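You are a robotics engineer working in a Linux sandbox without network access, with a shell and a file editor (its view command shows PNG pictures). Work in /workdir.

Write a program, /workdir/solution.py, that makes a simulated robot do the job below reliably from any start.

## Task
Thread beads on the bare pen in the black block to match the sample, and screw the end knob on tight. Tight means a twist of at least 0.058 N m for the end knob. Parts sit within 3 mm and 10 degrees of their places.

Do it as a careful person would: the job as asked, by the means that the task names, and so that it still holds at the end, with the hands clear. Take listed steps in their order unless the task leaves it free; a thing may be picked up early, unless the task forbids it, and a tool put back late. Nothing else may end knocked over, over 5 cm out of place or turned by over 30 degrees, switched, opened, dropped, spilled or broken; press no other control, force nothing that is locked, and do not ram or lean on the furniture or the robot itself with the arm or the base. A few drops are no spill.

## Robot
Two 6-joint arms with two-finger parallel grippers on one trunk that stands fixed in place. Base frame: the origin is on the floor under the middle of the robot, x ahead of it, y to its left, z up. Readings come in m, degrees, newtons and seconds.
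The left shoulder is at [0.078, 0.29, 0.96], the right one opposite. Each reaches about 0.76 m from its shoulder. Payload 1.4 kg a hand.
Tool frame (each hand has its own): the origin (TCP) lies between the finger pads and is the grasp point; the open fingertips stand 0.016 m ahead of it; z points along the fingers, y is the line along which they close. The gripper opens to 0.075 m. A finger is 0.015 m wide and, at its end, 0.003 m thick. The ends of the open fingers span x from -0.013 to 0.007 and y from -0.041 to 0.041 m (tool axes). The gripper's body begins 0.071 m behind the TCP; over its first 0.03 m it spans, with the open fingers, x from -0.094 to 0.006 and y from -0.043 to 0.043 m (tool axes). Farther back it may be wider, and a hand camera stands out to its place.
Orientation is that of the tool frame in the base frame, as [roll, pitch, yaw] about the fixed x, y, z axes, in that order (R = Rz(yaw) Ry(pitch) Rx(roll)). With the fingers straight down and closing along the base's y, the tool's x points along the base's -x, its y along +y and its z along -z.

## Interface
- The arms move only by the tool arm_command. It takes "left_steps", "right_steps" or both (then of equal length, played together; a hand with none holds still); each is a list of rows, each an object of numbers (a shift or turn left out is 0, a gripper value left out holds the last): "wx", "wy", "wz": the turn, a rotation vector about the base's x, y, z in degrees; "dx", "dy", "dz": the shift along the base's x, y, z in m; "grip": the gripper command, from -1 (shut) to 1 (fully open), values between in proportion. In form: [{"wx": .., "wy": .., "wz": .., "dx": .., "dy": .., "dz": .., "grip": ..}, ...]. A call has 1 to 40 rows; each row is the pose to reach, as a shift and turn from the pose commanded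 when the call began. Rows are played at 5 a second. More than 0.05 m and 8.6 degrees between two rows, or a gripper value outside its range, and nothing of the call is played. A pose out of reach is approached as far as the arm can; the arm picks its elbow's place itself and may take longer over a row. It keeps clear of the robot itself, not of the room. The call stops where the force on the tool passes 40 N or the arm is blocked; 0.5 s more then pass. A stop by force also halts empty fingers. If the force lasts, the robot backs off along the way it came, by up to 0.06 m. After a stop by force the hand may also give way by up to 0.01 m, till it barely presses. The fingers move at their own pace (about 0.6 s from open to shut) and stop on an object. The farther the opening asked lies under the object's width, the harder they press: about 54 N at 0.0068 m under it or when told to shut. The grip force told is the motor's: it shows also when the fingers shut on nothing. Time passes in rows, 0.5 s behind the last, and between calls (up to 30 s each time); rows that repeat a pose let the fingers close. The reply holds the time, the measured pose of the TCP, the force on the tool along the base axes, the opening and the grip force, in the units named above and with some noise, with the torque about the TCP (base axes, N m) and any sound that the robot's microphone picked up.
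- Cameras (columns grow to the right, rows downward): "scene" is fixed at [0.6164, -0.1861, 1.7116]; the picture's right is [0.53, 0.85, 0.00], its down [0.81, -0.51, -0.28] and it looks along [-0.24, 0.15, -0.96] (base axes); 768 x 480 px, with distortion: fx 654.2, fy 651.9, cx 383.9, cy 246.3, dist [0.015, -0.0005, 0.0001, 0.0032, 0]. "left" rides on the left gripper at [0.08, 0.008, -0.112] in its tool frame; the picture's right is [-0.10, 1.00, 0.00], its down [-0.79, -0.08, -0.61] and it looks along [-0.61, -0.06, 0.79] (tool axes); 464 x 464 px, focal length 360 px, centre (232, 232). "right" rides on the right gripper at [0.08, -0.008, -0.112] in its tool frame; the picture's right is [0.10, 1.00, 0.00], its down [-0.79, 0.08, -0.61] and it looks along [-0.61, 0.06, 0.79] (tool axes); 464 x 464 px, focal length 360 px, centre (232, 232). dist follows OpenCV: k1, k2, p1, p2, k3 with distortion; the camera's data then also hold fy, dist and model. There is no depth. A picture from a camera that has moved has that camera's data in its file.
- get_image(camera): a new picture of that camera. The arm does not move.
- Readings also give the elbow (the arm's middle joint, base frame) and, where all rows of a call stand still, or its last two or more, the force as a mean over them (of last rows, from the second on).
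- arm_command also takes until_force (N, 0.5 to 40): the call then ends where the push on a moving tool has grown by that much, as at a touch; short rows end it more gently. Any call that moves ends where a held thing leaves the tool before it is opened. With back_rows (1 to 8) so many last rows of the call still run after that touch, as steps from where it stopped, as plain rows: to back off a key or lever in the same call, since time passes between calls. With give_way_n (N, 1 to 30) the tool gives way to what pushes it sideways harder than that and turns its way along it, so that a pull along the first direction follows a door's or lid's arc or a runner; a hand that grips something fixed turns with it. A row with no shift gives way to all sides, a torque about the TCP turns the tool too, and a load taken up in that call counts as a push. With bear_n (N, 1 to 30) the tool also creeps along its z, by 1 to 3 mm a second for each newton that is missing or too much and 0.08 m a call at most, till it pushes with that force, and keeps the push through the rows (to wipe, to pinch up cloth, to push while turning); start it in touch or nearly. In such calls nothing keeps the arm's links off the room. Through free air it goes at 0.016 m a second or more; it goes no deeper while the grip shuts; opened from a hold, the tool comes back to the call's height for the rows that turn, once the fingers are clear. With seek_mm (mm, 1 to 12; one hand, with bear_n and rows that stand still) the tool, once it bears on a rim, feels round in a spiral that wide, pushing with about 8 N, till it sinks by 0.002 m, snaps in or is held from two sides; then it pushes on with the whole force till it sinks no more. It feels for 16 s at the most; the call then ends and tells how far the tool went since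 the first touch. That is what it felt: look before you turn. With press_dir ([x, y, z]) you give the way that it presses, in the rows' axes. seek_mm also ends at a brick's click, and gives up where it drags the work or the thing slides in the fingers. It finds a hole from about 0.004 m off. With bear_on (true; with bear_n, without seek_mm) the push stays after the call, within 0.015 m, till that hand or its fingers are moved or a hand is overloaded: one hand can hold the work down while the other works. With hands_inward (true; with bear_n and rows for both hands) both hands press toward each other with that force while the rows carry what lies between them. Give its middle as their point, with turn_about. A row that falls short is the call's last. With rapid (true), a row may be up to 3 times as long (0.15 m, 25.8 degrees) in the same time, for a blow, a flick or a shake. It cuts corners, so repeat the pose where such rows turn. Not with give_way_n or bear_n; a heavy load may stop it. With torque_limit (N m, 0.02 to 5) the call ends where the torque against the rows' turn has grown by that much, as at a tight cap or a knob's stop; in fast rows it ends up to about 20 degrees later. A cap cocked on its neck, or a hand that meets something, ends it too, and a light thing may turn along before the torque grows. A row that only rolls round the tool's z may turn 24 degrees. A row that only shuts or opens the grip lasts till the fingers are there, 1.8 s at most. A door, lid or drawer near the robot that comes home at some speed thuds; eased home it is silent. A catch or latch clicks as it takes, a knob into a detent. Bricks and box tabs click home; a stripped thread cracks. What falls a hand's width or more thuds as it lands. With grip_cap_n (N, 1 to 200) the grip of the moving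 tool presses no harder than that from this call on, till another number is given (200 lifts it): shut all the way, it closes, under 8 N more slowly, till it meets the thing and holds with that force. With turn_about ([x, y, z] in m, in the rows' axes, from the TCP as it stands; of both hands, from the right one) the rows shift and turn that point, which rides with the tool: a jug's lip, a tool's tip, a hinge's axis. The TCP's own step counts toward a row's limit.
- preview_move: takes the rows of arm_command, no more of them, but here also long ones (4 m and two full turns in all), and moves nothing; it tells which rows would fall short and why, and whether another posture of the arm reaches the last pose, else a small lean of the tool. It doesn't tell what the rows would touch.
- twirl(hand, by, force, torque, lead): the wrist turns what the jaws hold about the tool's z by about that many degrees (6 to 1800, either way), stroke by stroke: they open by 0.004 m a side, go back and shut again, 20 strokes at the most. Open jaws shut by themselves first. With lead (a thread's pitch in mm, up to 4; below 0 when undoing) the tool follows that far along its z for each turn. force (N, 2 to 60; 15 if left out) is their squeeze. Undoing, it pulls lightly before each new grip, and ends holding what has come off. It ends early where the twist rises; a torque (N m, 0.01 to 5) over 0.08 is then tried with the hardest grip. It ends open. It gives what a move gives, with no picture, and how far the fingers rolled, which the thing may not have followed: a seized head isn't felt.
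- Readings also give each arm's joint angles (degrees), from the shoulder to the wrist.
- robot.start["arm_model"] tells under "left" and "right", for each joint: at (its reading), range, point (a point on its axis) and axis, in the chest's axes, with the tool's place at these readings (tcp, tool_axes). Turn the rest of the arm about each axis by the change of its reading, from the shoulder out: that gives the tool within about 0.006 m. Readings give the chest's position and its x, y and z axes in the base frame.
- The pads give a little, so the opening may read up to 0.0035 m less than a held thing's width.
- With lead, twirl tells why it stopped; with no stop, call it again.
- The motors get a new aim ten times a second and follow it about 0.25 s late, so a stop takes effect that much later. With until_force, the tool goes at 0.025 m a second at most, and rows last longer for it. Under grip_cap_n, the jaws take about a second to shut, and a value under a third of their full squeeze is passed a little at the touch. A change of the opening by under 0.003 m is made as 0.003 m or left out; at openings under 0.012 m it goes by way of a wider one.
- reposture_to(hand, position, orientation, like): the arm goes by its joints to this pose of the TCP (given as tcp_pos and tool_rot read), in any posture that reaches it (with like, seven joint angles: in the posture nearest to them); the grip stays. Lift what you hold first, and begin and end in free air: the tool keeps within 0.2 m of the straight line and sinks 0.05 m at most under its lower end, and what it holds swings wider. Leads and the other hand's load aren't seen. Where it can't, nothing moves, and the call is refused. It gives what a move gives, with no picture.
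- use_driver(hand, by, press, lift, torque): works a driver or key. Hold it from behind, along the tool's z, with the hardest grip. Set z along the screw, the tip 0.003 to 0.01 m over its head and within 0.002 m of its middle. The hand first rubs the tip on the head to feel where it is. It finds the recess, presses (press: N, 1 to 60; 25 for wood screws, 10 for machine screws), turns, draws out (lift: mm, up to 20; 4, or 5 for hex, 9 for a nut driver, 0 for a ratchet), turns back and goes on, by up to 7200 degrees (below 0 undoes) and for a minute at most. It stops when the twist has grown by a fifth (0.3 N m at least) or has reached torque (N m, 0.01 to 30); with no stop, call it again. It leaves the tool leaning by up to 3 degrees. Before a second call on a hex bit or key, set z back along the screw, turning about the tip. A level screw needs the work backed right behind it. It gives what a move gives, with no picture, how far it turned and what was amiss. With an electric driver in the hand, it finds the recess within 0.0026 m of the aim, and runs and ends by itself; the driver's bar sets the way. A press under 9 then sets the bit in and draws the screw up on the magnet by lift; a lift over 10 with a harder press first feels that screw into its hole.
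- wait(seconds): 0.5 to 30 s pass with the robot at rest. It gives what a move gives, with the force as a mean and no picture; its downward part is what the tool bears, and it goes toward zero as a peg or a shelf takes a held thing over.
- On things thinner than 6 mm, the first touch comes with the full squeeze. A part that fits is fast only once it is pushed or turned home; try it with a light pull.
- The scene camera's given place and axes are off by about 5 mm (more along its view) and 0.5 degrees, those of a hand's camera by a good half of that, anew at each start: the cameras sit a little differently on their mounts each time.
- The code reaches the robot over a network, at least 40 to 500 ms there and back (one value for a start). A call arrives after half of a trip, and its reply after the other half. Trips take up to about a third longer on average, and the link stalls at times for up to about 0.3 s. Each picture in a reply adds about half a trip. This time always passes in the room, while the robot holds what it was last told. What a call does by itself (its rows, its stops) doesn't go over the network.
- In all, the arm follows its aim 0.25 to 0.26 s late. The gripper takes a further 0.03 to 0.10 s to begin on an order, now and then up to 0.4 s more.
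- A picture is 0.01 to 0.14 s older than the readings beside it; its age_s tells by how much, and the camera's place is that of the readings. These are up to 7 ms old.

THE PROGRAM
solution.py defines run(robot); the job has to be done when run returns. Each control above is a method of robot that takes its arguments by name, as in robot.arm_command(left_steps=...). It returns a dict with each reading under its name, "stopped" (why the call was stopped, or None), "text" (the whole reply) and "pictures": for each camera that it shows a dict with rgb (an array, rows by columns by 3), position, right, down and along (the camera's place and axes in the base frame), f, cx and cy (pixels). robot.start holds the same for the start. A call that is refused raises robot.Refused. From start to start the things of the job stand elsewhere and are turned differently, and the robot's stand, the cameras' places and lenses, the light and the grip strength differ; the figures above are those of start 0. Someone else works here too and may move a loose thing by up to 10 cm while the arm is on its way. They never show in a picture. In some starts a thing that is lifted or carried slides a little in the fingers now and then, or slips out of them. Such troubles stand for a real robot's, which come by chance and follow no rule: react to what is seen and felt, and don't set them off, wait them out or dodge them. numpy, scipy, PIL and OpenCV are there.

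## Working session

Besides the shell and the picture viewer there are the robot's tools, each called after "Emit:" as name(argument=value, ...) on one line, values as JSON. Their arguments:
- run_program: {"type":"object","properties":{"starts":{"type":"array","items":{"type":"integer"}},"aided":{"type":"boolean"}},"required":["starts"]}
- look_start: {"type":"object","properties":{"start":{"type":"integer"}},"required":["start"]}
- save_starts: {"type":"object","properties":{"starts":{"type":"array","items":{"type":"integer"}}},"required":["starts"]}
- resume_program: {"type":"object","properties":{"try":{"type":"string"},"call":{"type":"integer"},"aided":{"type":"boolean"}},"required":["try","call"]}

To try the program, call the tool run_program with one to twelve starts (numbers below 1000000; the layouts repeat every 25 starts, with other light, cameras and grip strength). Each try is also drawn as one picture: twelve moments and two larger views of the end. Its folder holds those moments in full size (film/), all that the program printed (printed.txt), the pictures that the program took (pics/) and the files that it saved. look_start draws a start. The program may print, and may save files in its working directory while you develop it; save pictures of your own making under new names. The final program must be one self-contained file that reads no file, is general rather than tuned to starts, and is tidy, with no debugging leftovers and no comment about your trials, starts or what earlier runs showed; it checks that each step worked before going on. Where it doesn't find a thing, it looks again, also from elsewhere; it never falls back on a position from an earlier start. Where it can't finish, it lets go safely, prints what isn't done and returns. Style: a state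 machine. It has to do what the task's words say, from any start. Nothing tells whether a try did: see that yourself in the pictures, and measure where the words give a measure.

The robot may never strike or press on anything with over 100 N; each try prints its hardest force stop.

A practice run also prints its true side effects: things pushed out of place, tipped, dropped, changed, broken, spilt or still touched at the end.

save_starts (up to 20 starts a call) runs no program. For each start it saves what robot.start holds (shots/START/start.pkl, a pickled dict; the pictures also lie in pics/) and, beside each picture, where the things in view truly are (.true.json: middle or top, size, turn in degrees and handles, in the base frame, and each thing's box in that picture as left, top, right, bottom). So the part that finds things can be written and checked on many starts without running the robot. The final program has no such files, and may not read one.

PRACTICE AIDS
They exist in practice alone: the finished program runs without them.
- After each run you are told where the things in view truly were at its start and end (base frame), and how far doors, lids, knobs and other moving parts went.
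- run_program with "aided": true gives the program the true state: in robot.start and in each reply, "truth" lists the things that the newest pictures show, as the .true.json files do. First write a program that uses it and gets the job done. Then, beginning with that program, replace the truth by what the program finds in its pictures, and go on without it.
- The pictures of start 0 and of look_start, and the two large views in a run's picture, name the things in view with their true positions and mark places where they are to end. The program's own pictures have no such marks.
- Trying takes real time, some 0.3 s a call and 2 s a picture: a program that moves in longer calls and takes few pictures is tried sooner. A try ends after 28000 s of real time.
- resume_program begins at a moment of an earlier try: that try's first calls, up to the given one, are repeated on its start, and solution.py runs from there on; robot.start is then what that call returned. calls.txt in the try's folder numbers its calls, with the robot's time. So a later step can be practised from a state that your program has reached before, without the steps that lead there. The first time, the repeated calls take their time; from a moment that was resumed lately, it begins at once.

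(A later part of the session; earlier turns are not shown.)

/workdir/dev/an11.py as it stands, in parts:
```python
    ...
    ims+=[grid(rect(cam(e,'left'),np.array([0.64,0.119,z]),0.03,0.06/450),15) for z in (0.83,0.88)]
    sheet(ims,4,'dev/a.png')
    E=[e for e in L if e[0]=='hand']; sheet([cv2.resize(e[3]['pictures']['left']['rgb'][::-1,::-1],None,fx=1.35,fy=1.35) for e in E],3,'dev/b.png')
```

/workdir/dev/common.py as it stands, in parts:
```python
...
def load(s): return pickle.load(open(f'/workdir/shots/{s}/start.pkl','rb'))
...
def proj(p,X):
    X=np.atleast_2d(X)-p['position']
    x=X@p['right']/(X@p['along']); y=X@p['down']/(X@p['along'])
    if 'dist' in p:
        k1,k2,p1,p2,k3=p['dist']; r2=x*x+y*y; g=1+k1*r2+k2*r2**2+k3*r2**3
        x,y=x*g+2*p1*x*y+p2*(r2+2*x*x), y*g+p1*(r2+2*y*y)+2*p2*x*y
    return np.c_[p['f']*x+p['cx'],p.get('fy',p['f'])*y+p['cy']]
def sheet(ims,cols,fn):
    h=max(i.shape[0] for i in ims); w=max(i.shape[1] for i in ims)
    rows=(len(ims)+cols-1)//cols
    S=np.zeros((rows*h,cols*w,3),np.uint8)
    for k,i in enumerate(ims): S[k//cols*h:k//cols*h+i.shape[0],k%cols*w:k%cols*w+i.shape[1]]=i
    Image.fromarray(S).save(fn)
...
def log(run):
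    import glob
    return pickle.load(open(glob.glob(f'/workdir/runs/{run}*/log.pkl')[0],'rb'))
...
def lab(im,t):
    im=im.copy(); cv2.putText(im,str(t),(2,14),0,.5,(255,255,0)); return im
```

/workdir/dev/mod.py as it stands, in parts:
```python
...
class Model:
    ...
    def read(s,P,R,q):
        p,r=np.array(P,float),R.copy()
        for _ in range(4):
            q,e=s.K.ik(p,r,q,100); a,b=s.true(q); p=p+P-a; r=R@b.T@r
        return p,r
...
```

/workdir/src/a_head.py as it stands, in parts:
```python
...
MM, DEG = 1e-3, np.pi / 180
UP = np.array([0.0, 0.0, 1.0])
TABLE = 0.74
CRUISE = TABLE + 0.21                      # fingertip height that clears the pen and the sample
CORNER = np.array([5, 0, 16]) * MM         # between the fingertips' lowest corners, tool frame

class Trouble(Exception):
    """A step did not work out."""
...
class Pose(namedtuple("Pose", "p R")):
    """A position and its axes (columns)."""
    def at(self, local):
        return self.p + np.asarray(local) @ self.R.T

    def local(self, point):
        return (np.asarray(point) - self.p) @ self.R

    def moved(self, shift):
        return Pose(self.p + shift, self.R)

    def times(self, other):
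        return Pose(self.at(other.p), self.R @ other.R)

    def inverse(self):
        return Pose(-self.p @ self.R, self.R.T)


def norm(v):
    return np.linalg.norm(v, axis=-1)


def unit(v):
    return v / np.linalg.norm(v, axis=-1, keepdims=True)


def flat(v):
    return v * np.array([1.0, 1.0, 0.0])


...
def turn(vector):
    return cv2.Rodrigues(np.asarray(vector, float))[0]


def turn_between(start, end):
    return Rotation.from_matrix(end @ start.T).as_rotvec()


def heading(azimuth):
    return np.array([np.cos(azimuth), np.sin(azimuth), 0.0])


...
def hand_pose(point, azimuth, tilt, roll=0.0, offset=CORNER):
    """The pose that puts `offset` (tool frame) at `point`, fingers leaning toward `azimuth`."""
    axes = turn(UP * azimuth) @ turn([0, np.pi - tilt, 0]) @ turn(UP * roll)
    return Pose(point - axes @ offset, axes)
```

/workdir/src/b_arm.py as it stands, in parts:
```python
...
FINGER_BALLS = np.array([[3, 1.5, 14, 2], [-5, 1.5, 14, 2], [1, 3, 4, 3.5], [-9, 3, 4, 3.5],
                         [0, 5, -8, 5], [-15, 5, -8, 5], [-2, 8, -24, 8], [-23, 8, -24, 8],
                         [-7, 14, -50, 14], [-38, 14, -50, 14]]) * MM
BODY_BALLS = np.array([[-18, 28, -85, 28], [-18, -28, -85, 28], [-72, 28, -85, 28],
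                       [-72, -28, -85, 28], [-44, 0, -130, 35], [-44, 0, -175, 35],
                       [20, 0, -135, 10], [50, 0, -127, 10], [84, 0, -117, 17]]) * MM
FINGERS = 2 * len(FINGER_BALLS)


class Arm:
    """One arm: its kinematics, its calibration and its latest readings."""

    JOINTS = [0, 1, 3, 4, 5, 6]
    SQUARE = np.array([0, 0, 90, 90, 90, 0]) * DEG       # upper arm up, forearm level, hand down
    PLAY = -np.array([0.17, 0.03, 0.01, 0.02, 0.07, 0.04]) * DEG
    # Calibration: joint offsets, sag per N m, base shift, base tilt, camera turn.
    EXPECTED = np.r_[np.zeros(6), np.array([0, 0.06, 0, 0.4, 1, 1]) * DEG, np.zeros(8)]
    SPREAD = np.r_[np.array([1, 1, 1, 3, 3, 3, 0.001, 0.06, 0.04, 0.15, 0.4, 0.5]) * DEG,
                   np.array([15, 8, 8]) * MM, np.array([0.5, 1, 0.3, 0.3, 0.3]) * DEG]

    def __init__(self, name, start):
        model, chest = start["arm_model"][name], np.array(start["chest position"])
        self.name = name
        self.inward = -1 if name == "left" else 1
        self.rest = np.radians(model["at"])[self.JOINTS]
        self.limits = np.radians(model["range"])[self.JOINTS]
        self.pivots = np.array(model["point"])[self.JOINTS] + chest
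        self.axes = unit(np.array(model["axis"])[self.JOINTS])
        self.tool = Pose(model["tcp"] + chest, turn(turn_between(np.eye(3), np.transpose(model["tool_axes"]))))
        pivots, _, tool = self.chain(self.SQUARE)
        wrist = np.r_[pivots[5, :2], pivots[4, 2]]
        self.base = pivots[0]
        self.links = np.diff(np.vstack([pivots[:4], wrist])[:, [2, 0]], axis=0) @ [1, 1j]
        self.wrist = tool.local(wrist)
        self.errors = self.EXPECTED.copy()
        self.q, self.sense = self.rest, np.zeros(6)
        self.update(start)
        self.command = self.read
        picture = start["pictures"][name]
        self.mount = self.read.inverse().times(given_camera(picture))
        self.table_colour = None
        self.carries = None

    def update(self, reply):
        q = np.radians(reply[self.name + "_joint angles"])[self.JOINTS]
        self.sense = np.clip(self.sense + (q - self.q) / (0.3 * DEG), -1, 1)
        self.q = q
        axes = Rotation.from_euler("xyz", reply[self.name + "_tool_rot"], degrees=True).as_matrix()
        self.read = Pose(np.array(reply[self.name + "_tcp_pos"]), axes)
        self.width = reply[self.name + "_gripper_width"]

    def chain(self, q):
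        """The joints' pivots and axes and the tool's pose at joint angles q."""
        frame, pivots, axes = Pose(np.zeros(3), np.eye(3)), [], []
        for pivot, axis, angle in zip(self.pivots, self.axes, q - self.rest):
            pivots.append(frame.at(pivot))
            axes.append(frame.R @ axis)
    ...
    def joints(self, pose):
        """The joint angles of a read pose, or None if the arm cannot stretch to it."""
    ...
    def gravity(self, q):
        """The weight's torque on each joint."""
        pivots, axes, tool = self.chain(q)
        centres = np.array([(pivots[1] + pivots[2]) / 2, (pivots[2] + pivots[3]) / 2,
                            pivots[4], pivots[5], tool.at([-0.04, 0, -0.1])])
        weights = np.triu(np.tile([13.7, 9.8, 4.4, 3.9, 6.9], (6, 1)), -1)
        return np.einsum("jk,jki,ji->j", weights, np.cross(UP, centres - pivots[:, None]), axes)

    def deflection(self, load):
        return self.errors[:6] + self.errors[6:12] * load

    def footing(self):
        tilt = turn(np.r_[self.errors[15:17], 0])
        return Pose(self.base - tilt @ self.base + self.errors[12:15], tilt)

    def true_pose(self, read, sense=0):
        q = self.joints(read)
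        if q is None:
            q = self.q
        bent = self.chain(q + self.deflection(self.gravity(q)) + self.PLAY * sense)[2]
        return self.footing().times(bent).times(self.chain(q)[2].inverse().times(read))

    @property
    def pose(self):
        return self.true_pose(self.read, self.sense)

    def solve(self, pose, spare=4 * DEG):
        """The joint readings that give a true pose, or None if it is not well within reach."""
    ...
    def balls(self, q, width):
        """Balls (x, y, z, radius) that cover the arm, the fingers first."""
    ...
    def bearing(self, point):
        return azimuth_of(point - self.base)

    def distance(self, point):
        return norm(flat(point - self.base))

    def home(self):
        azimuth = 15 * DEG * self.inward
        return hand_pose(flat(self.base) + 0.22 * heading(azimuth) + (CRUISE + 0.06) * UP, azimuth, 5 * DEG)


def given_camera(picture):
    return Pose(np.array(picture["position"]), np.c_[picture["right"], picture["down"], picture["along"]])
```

```bash
cd /workdir; python - <<'E'
s=open('src/b_arm.py').read()
s=s.replace("""    PLAY = -np.array([0.17, 0.03, 0.01, 0.02, 0.07, 0.04]) * DEG
""","""    DRAG = np.array([0.3, 0.63, 0.6, 0.42, 0.35, 0.42]) * DEG       # a joint trails its aim by this
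    PLAY = -np.array([0.17, 0.03, 0.01, 0.02, 0.07, 0.04]) * DEG    # and a link its motor by this
""")
s=s.replace("""        self.command = self.read
""","""        self.aim = self.q
""")
s=s.replace("""        q = np.radians(reply[self.name + "_joint angles"])[self.JOINTS]
        self.sense = np.clip(self.sense + (q - self.q) / (0.3 * DEG), -1, 1)
        self.q = q
        axes = Rotation.from_euler("xyz", reply[self.name + "_tool_rot"], degrees=True).as_matrix()
        self.read = Pose(np.array(reply[self.name + "_tcp_pos"]), axes)
        self.width = reply[self.name + "_gripper_width"]
""","""        axes = Rotation.from_euler("xyz", reply[self.name + "_tool_rot"], degrees=True).as_matrix()
        self.read = Pose(np.array(reply[self.name + "_tcp_pos"]), axes)
        self.width = reply[self.name + "_gripper_width"]
        q = self.joints(self.read)
        if q is None or q[2] < 20 * DEG:
            q = np.radians(reply[self.name + "_joint angles"])[self.JOINTS]
        self.sense = np.clip(self.sense + (q - self.q) / (0.3 * DEG), -1, 1)
        self.q = q
""")
s=s.replace("""    def true_pose(self, read, sense=0):
        q = self.joints(read)
        if q is None:
            q = self.q
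        bent = self.chain(q + self.deflection(self.gravity(q)) + self.PLAY * sense)[2]
        return self.footing().times(bent).times(self.chain(q)[2].inverse().times(read))

    @property
    def pose(self):
        return self.true_pose(self.read, self.sense)
""","""    def true_pose(self, q, sense=0, read=None):
        \"\"\"Where the tool truly is at joint readings q; a read pose adds its finer digits.\"\"\"
        pose = self.footing().times(self.chain(q + self.deflection(self.gravity(q)) + self.PLAY * sense)[2])
        return pose if read is None else pose.times(self.chain(q)[2].inverse().times(read))

    @property
    def pose(self):
        return self.true_pose(self.q, self.sense, self.read)
""")
s=s.replace("""        azimuth = 15 * DEG * self.inward
        return hand_pose(flat(self.base) + 0.22 * heading(azimuth) + (CRUISE + 0.06) * UP, azimuth, 5 * DEG)
""","""        return self.outlook(-10 * DEG * self.inward, 0.22, 0.06, 0, 15 * DEG)

    def outlook(self, bearing, radius, height, swing, tilt):
        \"\"\"A pose in free air, placed about the shoulder.\"\"\"
        point = flat(self.base) + radius * heading(bearing) + (CRUISE + height) * UP
        return hand_pose(point, bearing + swing, tilt)
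""")
open('src/b_arm.py','w').write(s)
E
cat > src/c_rig.py <<'E'
class Rig:
    """Moves the two arms and takes their pictures."""

    LEVERS = np.array([0.76, 0.76, 0.55, 0.3, 0.2, 0.02])    # bounds on the TCP's way per radian

    def __init__(self, robot):
        self.robot = robot
        self.arms = [Arm(name, robot.start) for name in ("left", "right")]
        self.ground = Ground()

    def other(self, arm):
        return self.arms[arm is self.arms[0]]

    def look(self, arm):
        return View(arm, self.robot.get_image(camera=arm.name)["pictures"][arm.name])

    def steps(self, start, path):
        """A joint path, divided so finely that each step makes one row."""
        steps = []
        for end in path:
            way = abs(end - start)
            count = int(max(way @ self.LEVERS / 0.048, way.sum() / (8.4 * DEG))) + 1
            steps += list(np.linspace(start, end, count + 1)[1:])
            start = end
        return steps

    def play(self, arm, path, opening=None):
        """Lead the arm's aim along a joint path; returns why it stopped early, if it did."""
        steps = self.steps(arm.aim, path)
        while steps:
            batch, steps = steps[:40], steps[40:]
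            start, rows = arm.chain(arm.aim)[2], []
            for q in batch:
                tool = arm.chain(q)[2]
                values = np.r_[tool.p - start.p, turn_between(start.R, tool.R) / DEG]
                rows.append(dict(zip(("dx", "dy", "dz", "wx", "wy", "wz"), values.tolist())))
                if opening is not None:
                    rows[-1]["grip"] = float(np.clip(2 * opening / OPEN - 1, -1, 1))
            reply = self.robot.arm_command(**{arm.name + "_steps": rows})
            for each in self.arms:
                each.update(reply)
            if reply["stopped"]:
                arm.aim = arm.q
                return reply["stopped"]
            arm.aim = batch[-1]
        return None

    def move(self, arm, path, opening=None):
        stopped = self.play(arm, path, opening)
        if stopped:
            raise Trouble(f"the {arm.name} arm stopped: {stopped}")

    def grip(self, arm, opening):
        self.move(arm, [arm.aim] * 3, opening)

    def follow(self, arm, path, opening=None):
        """Take the joints themselves along a path, aiming ahead of it by their drag."""
        steps = np.array([arm.q] + self.steps(arm.q, path))
        lead, aims = np.clip(arm.aim - arm.q, -arm.DRAG, arm.DRAG), []
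        for step, change in zip(steps[1:], np.diff(steps, axis=0)):
            lead = np.clip(lead + 4 * change, -arm.DRAG, arm.DRAG)
            aims.append(step + lead)
        self.move(arm, aims, opening)

    def line(self, arm, start, end):
        """Joint angles along the straight way between two true poses."""
        swing = turn_between(start.R, end.R)
        count = int(max(norm(end.p - start.p) / 0.02, norm(swing) / (6 * DEG))) + 1
        path = [arm.solve(Pose(start.p + part * (end.p - start.p), turn(part * swing) @ start.R), 0)
                for part in np.arange(1, count + 1) / count]
        if any(q is None for q in path):
            raise Trouble(f"a move is out of the {arm.name} arm's reach")
        return path

    def gap(self, arm, q, width, other_q=None):
        """The room between this arm at q and the other one."""
        other = self.other(arm)
        return gap_between(arm.balls(q, width), other.balls(other.q if other_q is None else other_q, other.width))

    def travel(self, arm, goal, opening=None):
        """Go up, across and down to a true pose, clear of the other arm."""
        def raised(pose):
            return pose.moved(UP * max(0, CRUISE - pose.at(CORNER)[2]))

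        rise = self.line(arm, arm.pose, raised(arm.pose))
        fall = self.line(arm, raised(goal), raised(goal)) + self.line(arm, raised(goal), goal)
        for via in ([], [arm.solve(arm.home())]):
            across = self.steps(rise[-1], via + fall[:1])
            if all(self.gap(arm, q, arm.width) > 0.012 and self.ground.room(arm.balls(q, arm.width)) > 0
                   for q in across[::2]):
                return self.follow(arm, rise + across + fall[1:], opening)
        raise Trouble(f"the {arm.name} arm has no free way")

    def park(self, arm):
        if norm(arm.pose.p - arm.home().p) > 0.03:
            self.travel(arm, arm.home())


def gap_between(first, second):
    return np.min(norm(first[:, None, :3] - second[:, :3]) - first[:, None, 3] - second[:, 3])


E
cat > src/d_view.py <<'E'
# ---------------------------------------------------------------- pictures

class View:
    """A hand camera's picture, in colours relative to the table's green."""

    def __init__(self, arm, picture):
        self.arm, self.q, self.sense = arm, arm.q, arm.sense
        self.read = given_camera(picture).times(arm.given_mount.inverse())
        self.rgb, self.focus = picture["rgb"], picture["f"]
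        self.centre = np.array([picture["cx"], picture["cy"]]) - 0.5
        smooth = cv2.GaussianBlur(self.rgb.astype(np.float32), (0, 0), 0.6) + 1
        hsv = cv2.cvtColor(self.rgb, cv2.COLOR_RGB2HSV)
        green = cv2.inRange(hsv, (36, 30, 60), (80, 150, 255)) > 0
        if green.sum() > 4000 or arm.table_colour is None:
            arm.table_colour = np.median(smooth[green] if green.any() else smooth[0], axis=0)
        logs = np.log(smooth / arm.table_colour)
        self.colour = np.dstack([logs[..., 0] - logs[..., 1], logs[..., 2] - logs[..., 1], logs.mean(axis=2)])
        self.place()

    def place(self):
        self.tool = self.arm.true_pose(self.q, self.sense, self.read)
        self.camera = self.tool.times(self.arm.mount())

    def project(self, points):
        seen = self.camera.local(points)
        return self.focus * seen[..., :2] / np.maximum(seen[..., 2:], 1e-3) + self.centre

    def ray(self, pixel):
        slope = (np.asarray(pixel) - self.centre) / self.focus
        return unit(np.concatenate([slope, np.ones_like(slope[..., :1])], axis=-1)) @ self.camera.R.T

    def at_height(self, pixel, height):
        ray = self.ray(pixel)
        return self.camera.p + ray * (height - self.camera.p[2]) / np.minimum(ray[..., 2:], -1e-3)

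    def table(self):
        """Where the picture shows the table, shaded or not."""
        return (norm(self.colour[..., :2]) < 0.11) & (self.colour[..., 2] > -1.2)


def sample(image, pixels):
    """The image's values at (rows of) pixels; zero outside it."""
    return cv2.remap(image, pixels.astype(np.float32), None, cv2.INTER_LINEAR)


E
cat > src/f_ground.py <<'E'
# ---------------------------------------------------------------- obstacles

class Ground:
    """What stands on the table: the columns that no view saw through to its green."""

    CELL, ORIGIN, SIZE = 4 * MM, np.array([-0.2, -0.9]), (300, 450)
    LEVELS = np.array([2, 18, 36, 56, 90, 130, 175]) * MM    # heights that are tested
    TOPS = np.r_[15 * MM, LEVELS[2:], 0.3, np.inf]            # of what is left there; then the walls

    def __init__(self):
        self.cells = np.dstack(np.indices(self.SIZE)) * self.CELL + self.ORIGIN
        self.distances = None
        self.balls = np.zeros((0, 4))

    def carve(self, views, bases):
        free = np.zeros((len(self.LEVELS), *self.SIZE), bool)
        for view in views:
            table = view.table().astype(np.float32)
            for level, height in zip(free, self.LEVELS):
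                points = np.dstack([self.cells, np.full(self.SIZE, TABLE + height)])
                level |= sample(table, view.project(points)) > 0.9
        top = cv2.morphologyEx(free[0].astype(np.uint8), cv2.MORPH_OPEN, np.ones((7, 7)))
        _, labels, stats, _ = cv2.connectedComponentsWithStats(top)
        corners = np.argwhere(labels == 1 + stats[1:, 4].argmax())
        stand = np.vstack([(base[:2] + 0.2 * heading(a)[:2] - self.ORIGIN) / self.CELL
                           for base in bases for a in np.arange(8) * np.pi / 4])
        self.top, self.room_mask = self.hull(corners), self.hull(np.vstack([corners, stand]))
        self.solid = ~np.logical_or.accumulate(free) & cv2.erode(self.top, np.ones((7, 7))).astype(bool)
        self.measure()

    def hull(self, cells):
        outline = cv2.convexHull(np.int32(cells[:, ::-1]))
        return cv2.fillConvexPoly(np.zeros(self.SIZE, np.uint8), outline, 1)

    def measure(self):
        layers = [*(~self.solid).astype(np.uint8), self.room_mask]
        self.distances = np.array([cv2.distanceTransform(layer, cv2.DIST_L2, 5) for layer in layers]) * self.CELL

    def room(self, balls, lowest=0):
        """The least room between an arm's balls and the obstacles from level `lowest` up."""
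        if self.distances is None:
            return np.inf
        i, j = np.clip(np.rint((balls[:, :2] - self.ORIGIN) / self.CELL), 0, np.subtract(self.SIZE, 1)).astype(int).T
        above = np.maximum(balls[:, 2] - TABLE - self.TOPS[:, None], 0)
        room = np.hypot(self.distances[:, i, j], above) - balls[:, 3]
        room[-1, HAND:] = np.inf
        room[:lowest, :FINGERS] = np.inf
        return min(room.min(), gap_between(balls, self.balls) if len(self.balls) else np.inf)


E
python - <<'E'
s=open('/workdir/src/b_arm.py').read()
s=s.replace("FINGERS = 2 * len(FINGER_BALLS)\n","FINGERS = 2 * len(FINGER_BALLS)\nHAND = FINGERS + len(BODY_BALLS)\n")
s=s.replace("""        picture = start["pictures"][name]
        self.mount = self.read.inverse().times(given_camera(picture))
""","""        self.given_mount = self.read.inverse().times(given_camera(start["pictures"][name]))
        self.tips = self.given_mount.local(CORNER)         # the fingertips, in the camera's frame
""")
s=s.replace("""    def true_pose(self, q""","""    def mount(self):
        \"\"\"The camera's true pose in the tool frame.\"\"\"
        axes = turn(self.errors[17:20]) @ self.given_mount.R
        return Pose(CORNER - axes @ self.tips, axes)

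    def true_pose(self, q""")
open('/workdir/src/b_arm.py','w').write(s)
s=open('/workdir/src/a_head.py').read()
s=s.replace("CORNER = np","OPEN = 75 * MM\nCORNER = np")
open('/workdir/src/a_head.py','w').write(s)
E
cat > dev/foot.py <<'E'


# ---- dev only
import pickle, sys, traceback, time
np.set_printoptions(precision=1, suppress=True, linewidth=200)
DEV = dict(calls=[], views=[], notes=[])
class Logged:
    def __init__(s, r): s._r = r; s.start = r.start; s.Refused = r.Refused; DEV['start'] = r.start; DEV['truth'] = r.start.get('truth')
    def __getattr__(s, fn):
        def call(**k):
            r = getattr(s._r, fn)(**k)
            DEV['calls'].append((fn, k, {a: b for a, b in r.items() if a != 'pictures'}))
            if 'truth' in r: DEV['truth'] = r['truth']
            ex = [l for l in r['text'].split('\n') if l and not l.startswith(('left_', 'right_', 'chest', 'clock', 'taken', 'head pan', 'left joints allow', 'right joints allow'))]
            if ex or r.get('stopped'): print('  !!', len(DEV['calls']), r.get('stopped'), str(ex)[:200])
            return r
        return call
_vi = View.__init__
def _view(s, arm, picture):
    _vi(s, arm, picture); s.id = len(DEV['views'])
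    p = dict(picture); p['rgb'] = cv2.imencode('.png', p['rgb'])[1]
    DEV['views'].append(dict(arm=arm.name, q=arm.q, sense=arm.sense, width=arm.width, picture=p, truth=DEV['truth'], call=len(DEV['calls']),
        tag=[f.name for f in traceback.extract_stack()[-6:-2]], errors=arm.errors.copy(), tips=arm.tips.copy(), table=arm.table_colour))
_run = run
def run(robot):
    View.__init__ = _view; t = time.time(); c = time.process_time()
    try: _run(Logged(robot))
    except Exception: traceback.print_exc(file=sys.stdout)
    finally:
        print('calls', len(DEV['calls']), 'views', len(DEV['views']), 'real %.0f cpu %.0f' % (time.time() - t, time.process_time() - c))
        pickle.dump(DEV, open('dev.pkl', 'wb'))
E
cat > dev/x_survey.py <<'E'
OUTLOOKS = [(-25, 0.26, 0.02, 0, 25), (-30, 0.36, 0.02, 35, 25), (-22, 0.48, 0.03, 20, 0), (-10, 0.38, 0.08, -25, 10),
            (-5, 0.30, 0.02, 0, 35), (0, 0.49, 0.03, 0, 0), (5, 0.40, 0.02, 30, 15), (10, 0.24, 0.03, -10, 10),
            (22, 0.48, 0.03, -25, 5), (28, 0.38, 0.02, -45, 25), (25, 0.33, 0.06, 10, 20)]
def run(robot):
    rig=Rig(robot); views=[]
    pen=np.array([t['centre'] for t in robot.start['truth'] if t['name'] in('bare pen','pen block')][0])
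    for arm in rig.arms:
        for b in (45,15,-45,-10):
            rig.travel(arm,arm.outlook(b*DEG*arm.inward,0.22,0.06,0,15*DEG),OPEN); views.append(rig.look(arm))
    rig.ground.carve(views,[a.base for a in rig.arms]); rig.ground.solid[:]=False; rig.ground.measure()
    for arm in rig.arms:
        for b,r,h,s,t in OUTLOOKS:
            P=arm.outlook(arm.bearing(pen)+b*DEG*arm.inward,r,h,s*DEG*arm.inward,t*DEG); q=arm.solve(P)
            if q is None or rig.ground.room(arm.balls(q,OPEN))<0.04: print('skip',arm.name,b,r,q is None); continue
            try: rig.travel(arm,P)
            except Trouble as e: print(e,b,r); continue
            views.append(rig.look(arm)); DEV['notes'].append((arm.pose.p-P.p)*1e3)
        rig.park(arm)
    print(np.mean(DEV['notes'],0),np.std(DEV['notes'],0))
E
cat > build.sh <<'E'
#!/bin/sh
# build.sh [final | extra files...]
cd /workdir
cat src/*.py > dev/prog.py
if [ "$1" = final ]; then cp dev/prog.py solution.py; else cat dev/prog.py "$@" dev/foot.py > solution.py; fi
python -m py_compile solution.py && wc -l dev/prog.py
E
chmod +x build.sh; ./build.sh dev/x_survey.py
```

```text
438 dev/prog.py
```

Emit:
run_program(starts=[8,3], aided=true)

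```text
start 8: the program ran to its end; ended at 121 s after 46 calls; force stops 0; side effects: none; picture: runs/020_start8/film.png
truly, at the start (base frame, m): gold spacer bead middle [0.33, -0.266, 0.744], turned -60.0 degrees; purple round bead middle [0.361, -0.303, 0.747], turned 173.0 degrees; white faceted bead middle [0.262, -0.255, 0.745], turned -122.0 degrees; pink melon bead middle [0.336, -0.146, 0.748], turned 110.0 degrees; teal round bead middle [0.2, -0.429, 0.747], turned 66.0 degrees; gold spacer bead middle [0.412, -0.032, 0.744], turned -76.0 degrees; end knob middle [0.286, -0.177, 0.748], turned -48.0 degrees; blue faceted bead middle [0.343, -0.371, 0.755], turned -135.0 degrees; pin board middle [0.325, -0.353, 0.747], turned -135.0 degrees; bare pen middle [0.439, -0.284, 0.822], turned -135.0 degrees; pen block middle [0.439, -0.284, 0.764], turned -135.0 degrees; yellow round bead middle [0.564, -0.224, 0.757], turned -135.0 degrees; pin board middle [0.508, -0.169, 0.747], turned -135.0 degrees
truly, at the end (base frame, m): gold spacer bead middle [0.33, -0.266, 0.744], turned -60.0 degrees; purple round bead middle [0.361, -0.303, 0.747], turned 173.0 degrees; white faceted bead middle [0.262, -0.255, 0.745], turned -122.0 degrees; pink melon bead middle [0.336, -0.146, 0.748], turned 110.0 degrees; teal round bead middle [0.2, -0.429, 0.747], turned 66.0 degrees; gold spacer bead middle [0.412, -0.032, 0.744], turned -76.0 degrees; end knob middle [0.286, -0.177, 0.748], turned -48.0 degrees; blue faceted bead middle [0.343, -0.371, 0.755], turned -135.0 degrees; pin board middle [0.325, -0.353, 0.747], turned -135.0 degrees; bare pen middle [0.439, -0.284, 0.822], turned -135.0 degrees; pen block middle [0.439, -0.284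, 0.764], turned -135.0 degrees; pin board middle [0.508, -0.169, 0.747], turned -135.0 degrees; yellow round bead middle [0.564, -0.224, 0.757], turned -135.0 degrees
skip left -22 0.48 True
skip left -10 0.38 True
skip left 0 0.49 True
skip left 22 0.48 True
skip right -22 0.48 True
skip right -10 0.38 True
skip right 0 0.49 True
skip right 22 0.48 True
[ 0.7  1.4 -0.5] [2.2 3.1 0.8]
calls 46 views 22 real 28 cpu 1

start 3: the program ran to its end; ended at 125 s after 46 calls; force stops 0; side effects: none; picture: runs/020_start3/film.png
truly, at the start (base frame, m): gold spacer bead middle [0.586, -0.136, 0.744], turned -146.0 degrees; purple round bead middle [0.538, 0.203, 0.747], turned 83.0 degrees; white faceted bead middle [0.439, -0.036, 0.745], turned 118.0 degrees; pink melon bead middle [0.443, 0.07, 0.748], turned 35.0 degrees; teal round bead middle [0.41, 0.029, 0.747], turned 28.0 degrees; gold spacer bead middle [0.489, -0.034, 0.744], turned 12.0 degrees; end knob middle [0.525, 0.027, 0.748], turned -166.0 degrees; pin board middle [0.416, 0.19, 0.747], turned -45.0 degrees; bare pen middle [0.531, 0.121, 0.822], turned -45.0 degrees; yellow round bead middle [0.472, 0.245, 0.757], turned -45.0 degrees; pen block middle [0.531, 0.121, 0.764], turned -45.0 degrees; sample stand middle [0.475, 0.35, 0.823], turned -49.0 degrees; sliding lid middle [0.215, 0.373, 0.749], turned 45.0 degrees; pin board middle [0.6, 0.006, 0.747], turned -45.0 degrees; blue faceted bead middle [0.619, 0.025, 0.755], turned -45.0 degrees
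truly, at the end (base frame, m): gold spacer bead middle [0.586, -0.136, 0.744], turned -146.0 degrees; purple round bead middle [0.538, 0.203, 0.747], turned 83.0 degrees; white faceted bead middle [0.439, -0.036, 0.745], turned 118.0 degrees; pink melon bead middle [0.443, 0.07, 0.748], turned 35.0 degrees; teal round bead middle [0.41, 0.029, 0.747], turned 28.0 degrees; gold spacer bead middle [0.489, -0.034, 0.744], turned 12.0 degrees; end knob middle [0.525, 0.027, 0.748], turned -166.0 degrees; sliding lid middle [0.215, 0.373, 0.749], turned 45.0 degrees; sample stand middle [0.475, 0.35, 0.823], turned -49.0 degrees; yellow round bead middle [0.472, 0.245, 0.757], turned -45.0 degrees; pin board middle [0.416, 0.19, 0.747], turned -45.0 degrees; case leaflet middle [0.206, 0.701, 0.889], turned -45.0 degrees; bare pen middle [0.531, 0.121, 0.822], turned -45.0 degrees; pen block middle [0.531, 0.121, 0.764], turned -45.0 degrees
skip left -22 0.48 True
skip left -10 0.38 True
skip left 0 0.49 True
skip left 22 0.48 True
skip right -22 0.48 True
skip right -10 0.38 True
skip right 0 0.49 True
skip right 22 0.48 True
[-0.6 -0.4 -0.3] [1.5 1.4 0.7]
calls 46 views 22 real 28 cpu 2
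```

```bash
cd /workdir; cat > dev/off.py <<'E'
import sys,glob,pickle,time; sys.path.insert(0,'/workdir/dev')
from prog import *
import prog
from common import sheet,crop,lab
np.set_printoptions(precision=2,suppress=True,linewidth=220)
def dev(run):
    g=sorted(glob.glob(f'/workdir/runs/{run}*/dev.pkl')); return pickle.load(open(g[0],'rb'))
def pic(v):
    p=dict(v['picture']); p['rgb']=cv2.imdecode(p['rgb'],1); return p
def arms_of(D): return {n:Arm(n,D['start']) for n in('left','right')}
def view_of(D,i,arms,cal=True):
    v=D['views'][i]; a=arms[v['arm']]; a.q=v['q']; a.sense=v['sense']; a.width=v['width']
    if cal: a.errors=v['errors'].copy(); a.tips=v['tips'].copy(); a.table_colour=v['table']
    V=View(a,pic(v)); V.id=i; V.truth=v['truth']; V.tag=v['tag']; return V
def things(D,n=None):
    T={}
    for t in [D['start'].get('truth',[])]+[v['truth'] or [] for v in D['views'][:n]]:
        for x in t: T[x['name'],tuple(x['centre'])]=x
    return list(T.values())
def half(im): return cv2.resize(im,None,fx=.5,fy=.5,interpolation=cv2.INTER_AREA)
E
python - <<'E'
import sys; sys.path.insert(0,'dev')
from off import *
D=dev('020_start8'); A=arms_of(D); V=[view_of(D,i,A,0) for i in range(len(D['views']))]
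ims=[lab(half(v.rgb),v.id) for v in V]
G=Ground(); G.carve(V,[a.base for a in A.values()])
m=np.dstack([G.solid.sum(0)*36,G.top*80,G.room_mask*80]).astype(np.uint8)[::-1,::-1]
ims+=[np.ascontiguousarray(m[40:272,120:352]),half(V[-3].table().astype(np.uint8)[...,None].repeat(3,2)*255)]
sheet(ims,6,'dev/a.png')
E
```

```text
(no output)
```

View /workdir/dev/a.png

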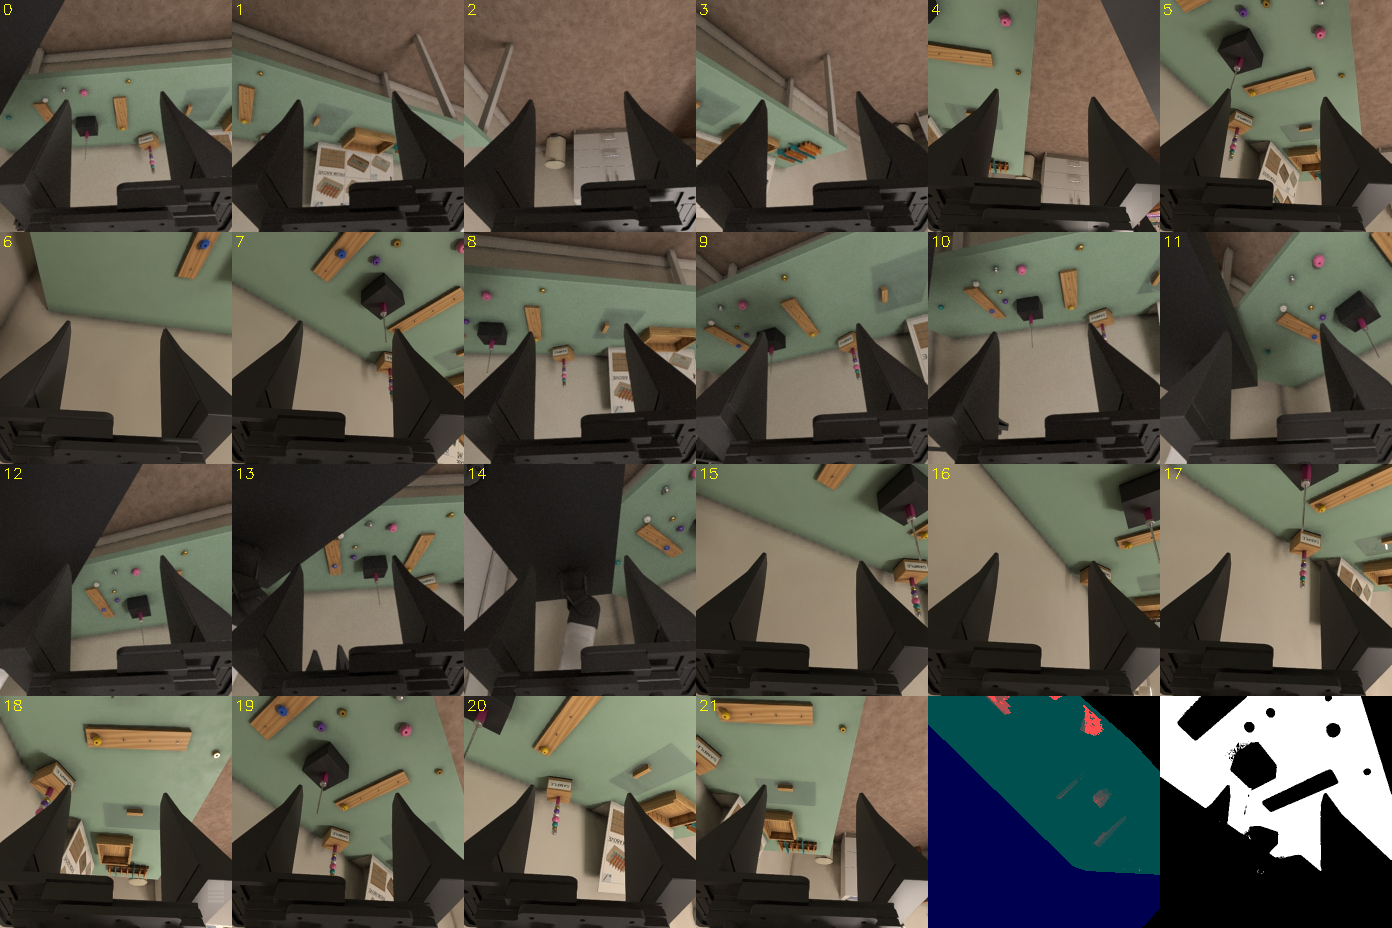

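```bash
cd /workdir; python - <<'E'
import sys; sys.path.insert(0,'dev')
from off import *
from common import load,proj,log,pics
p=load(0)['pictures']['scene']
def back(p,uv,z):
    d=np.array(p['along'])+(uv[0]-p['cx'])/p['f']*np.array(p['right'])+(uv[1]-p['cy'])/p['f']*np.array(p['down']); c=np.array(p['position']); return c+d*(z-c[2])/d[2]
for z in(0.86,0.88,0.90): print(z,[back(p,u,z) for u in[(48,250),(500,5),(2,125),(240,147)]])
def box(im,pr,x0,x1,y,z0,z1):
    C=np.array([[a,b,c] for a in(x0,x1) for b in(-y,y) for c in(z0,z1)])
    for i in range(8):
        for j in range(i):
            if (C[i]!=C[j]).sum()==1:
                for u in pr(np.linspace(C[i],C[j],150)):
                    if abs(u).max()<2000: cv2.circle(im,tuple(np.int32(u)),0,(255,255,0),-1)
    return im
D=dev('020_start8'); A=arms_of(D); ims=[]
B=(-0.1,0.16,0.42,0.85,0.87)
for i in(11,13,14):
    v=view_of(D,i,A,0); ims.append(box(np.clip(v.rgb*1.8,0,255).astype(np.uint8),v.project,*B))
L=log('019'); q=L[28][3]['pictures']['left']; ims.append(box(np.clip(q['rgb']*1.8,0,255).astype(np.uint8),lambda X:proj(q,X),*B))
sheet(ims,4,'dev/a.png')
E
```

```text
0.86 [array([ 0.17, -0.44,  0.86]), array([0.18, 0.3 , 0.86]), array([-0.04, -0.42,  0.86]), array([ 0.17, -0.15,  0.86])]
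0.88 [array([ 0.18, -0.43,  0.88]), array([0.19, 0.29, 0.88]), array([-0.02, -0.41,  0.88]), array([ 0.18, -0.15,  0.88])]
0.9 [array([ 0.19, -0.43,  0.9 ]), array([0.2 , 0.28, 0.9 ]), array([-0.01, -0.41,  0.9 ]), array([ 0.19, -0.15,  0.9 ])]
```

View /workdir/dev/a.png

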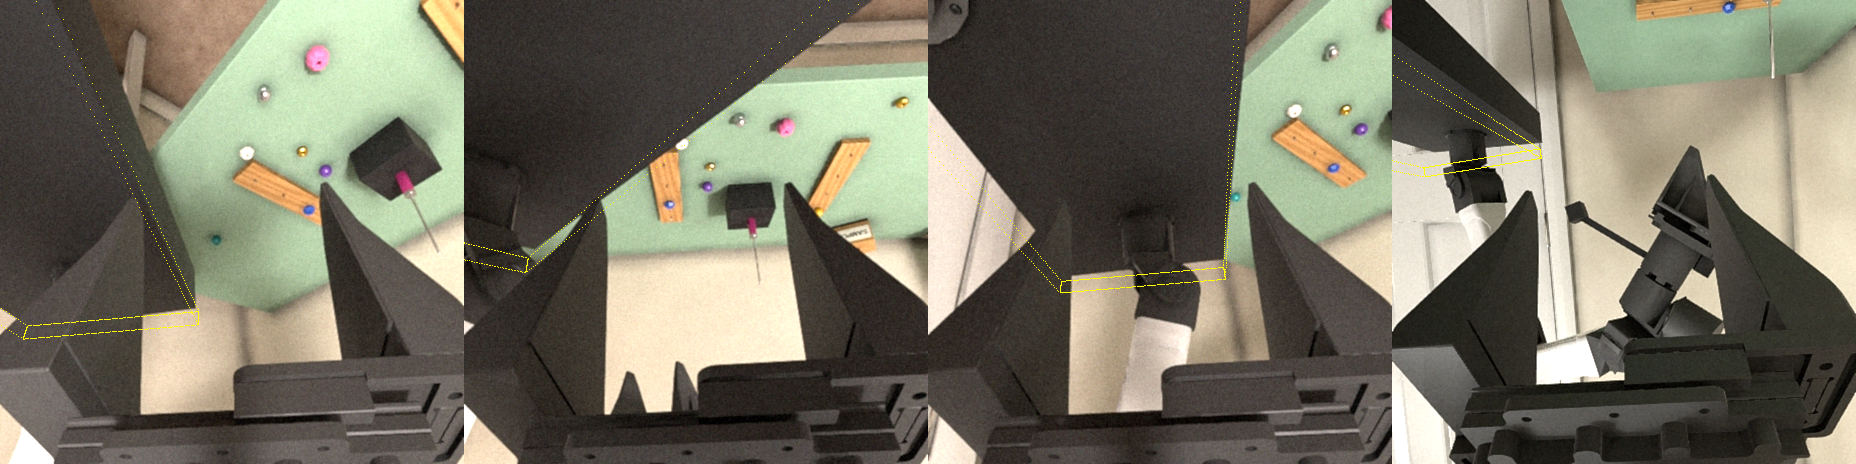

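```bash
cd /workdir; python - <<'E'
s=open('src/b_arm.py').read()
s=s[:s.index("    def home(self):")]+'''    def home(self, bearing=-10 * DEG):
        """A high pose near the shoulder; bearings count toward the other arm."""
        azimuth = bearing * self.inward
        return hand_pose(flat(self.base) + 0.22 * heading(azimuth) + (CRUISE + 0.06) * UP, azimuth, 15 * DEG)

    def facing(self, target, azimuth, tilt, distance):
        """A pose whose camera sees a target from a distance, just past the fingertips."""
        return hand_pose(target, azimuth, tilt, offset=self.given_mount.p + distance * GAZE)


'''+s[s.index("def given_camera"):]
s=s.replace("HAND = FINGERS + len(BODY_BALLS)\n","HAND = FINGERS + len(BODY_BALLS)\nGAZE = np.array([-0.375, 0, 0.927])        # the middle of a hand camera's free view, tool frame\n")
open('src/b_arm.py','w').write(s)
s=open('src/f_ground.py').read()
s=s.replace("""        if self.distances is None:
            return np.inf
""","""        hand = balls[:HAND]
        least = np.min(norm(np.maximum(np.c_[hand[:, 0], abs(hand[:, 1]), hand[:, 2]] - self.BEAM, 0)) - hand[:, 3])
        if self.distances is None:
            return least
""").replace("return min(room.min(), gap","return min(least, room.min(), gap")
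s=s.replace("    LEVELS =","    BEAM = np.array([0.165, 0.45, 0.865])                     # the corner of the robot's shoulder beam\n    LEVELS =",1)
open('src/f_ground.py','w').write(s)
E
cat > dev/x_survey.py <<'E'
SIGHTS = [(-0.12, -0.22, 0, 10), (0.02, -0.22, 30, 20), (0.12, -0.08, 15, 12), (-0.16, -0.05, -20, 5),
          (0, 0, 25, 30), (0.13, 0.03, -10, 12), (-0.08, 0, 0, 18), (0.02, 0.18, -35, 20),
          (-0.14, 0.16, 10, 10), (-0.05, 0.08, -45, 25)]
def overview(rig,arm,target,swing,tilt):
    changes = sorted(product(np.arange(-75, 76, 15), np.arange(0, 41, 5)), key=lambda c: abs(c[0]) + 3 * c[1])
    for more_swing, more_tilt in np.radians(changes):
        lean=tilt+more_tilt; az=arm.bearing(target)+swing+more_swing
        near=arm.facing(target,az,lean,0)
        pose=arm.facing(target,az,lean,(CRUISE+0.02-near.at(CORNER)[2])/-(near.R@GAZE)[2])
        q=arm.solve(pose)
        if q is not None and arm.distance(pose.p)>0.19 and rig.ground.room(arm.balls(q,OPEN))>0.04 and rig.gap(arm,q,OPEN)>0.05:
            return pose
def run(robot):
    rig=Rig(robot); views=[]
    pen=np.array([t['centre'] for t in robot.start['truth'] if t['name'] in('bare pen','pen block')][0]); pen[2]=TABLE
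    for arm in rig.arms:
        for b in (45,15,-35,-10):
            rig.travel(arm,arm.home(b*DEG),OPEN); views.append(rig.look(arm))
    rig.ground.carve(views,[a.base for a in rig.arms]); rig.ground.solid[:]=False; rig.ground.measure()
    u=unit(flat(pen)); v=np.cross(UP,u)
    for arm in rig.arms:
        for a,b,s,t in SIGHTS:
            P=overview(rig,arm,pen+a*u+b*arm.inward*v,s*DEG*arm.inward,t*DEG)
            if P is None: print('skip',arm.name,a,b); continue
            try: rig.travel(arm,P)
            except Trouble as e: print(e,a,b); continue
            views.append(rig.look(arm))
        rig.park(arm)
E
./build.sh dev/x_survey.py
```

```text
443 dev/prog.py
```

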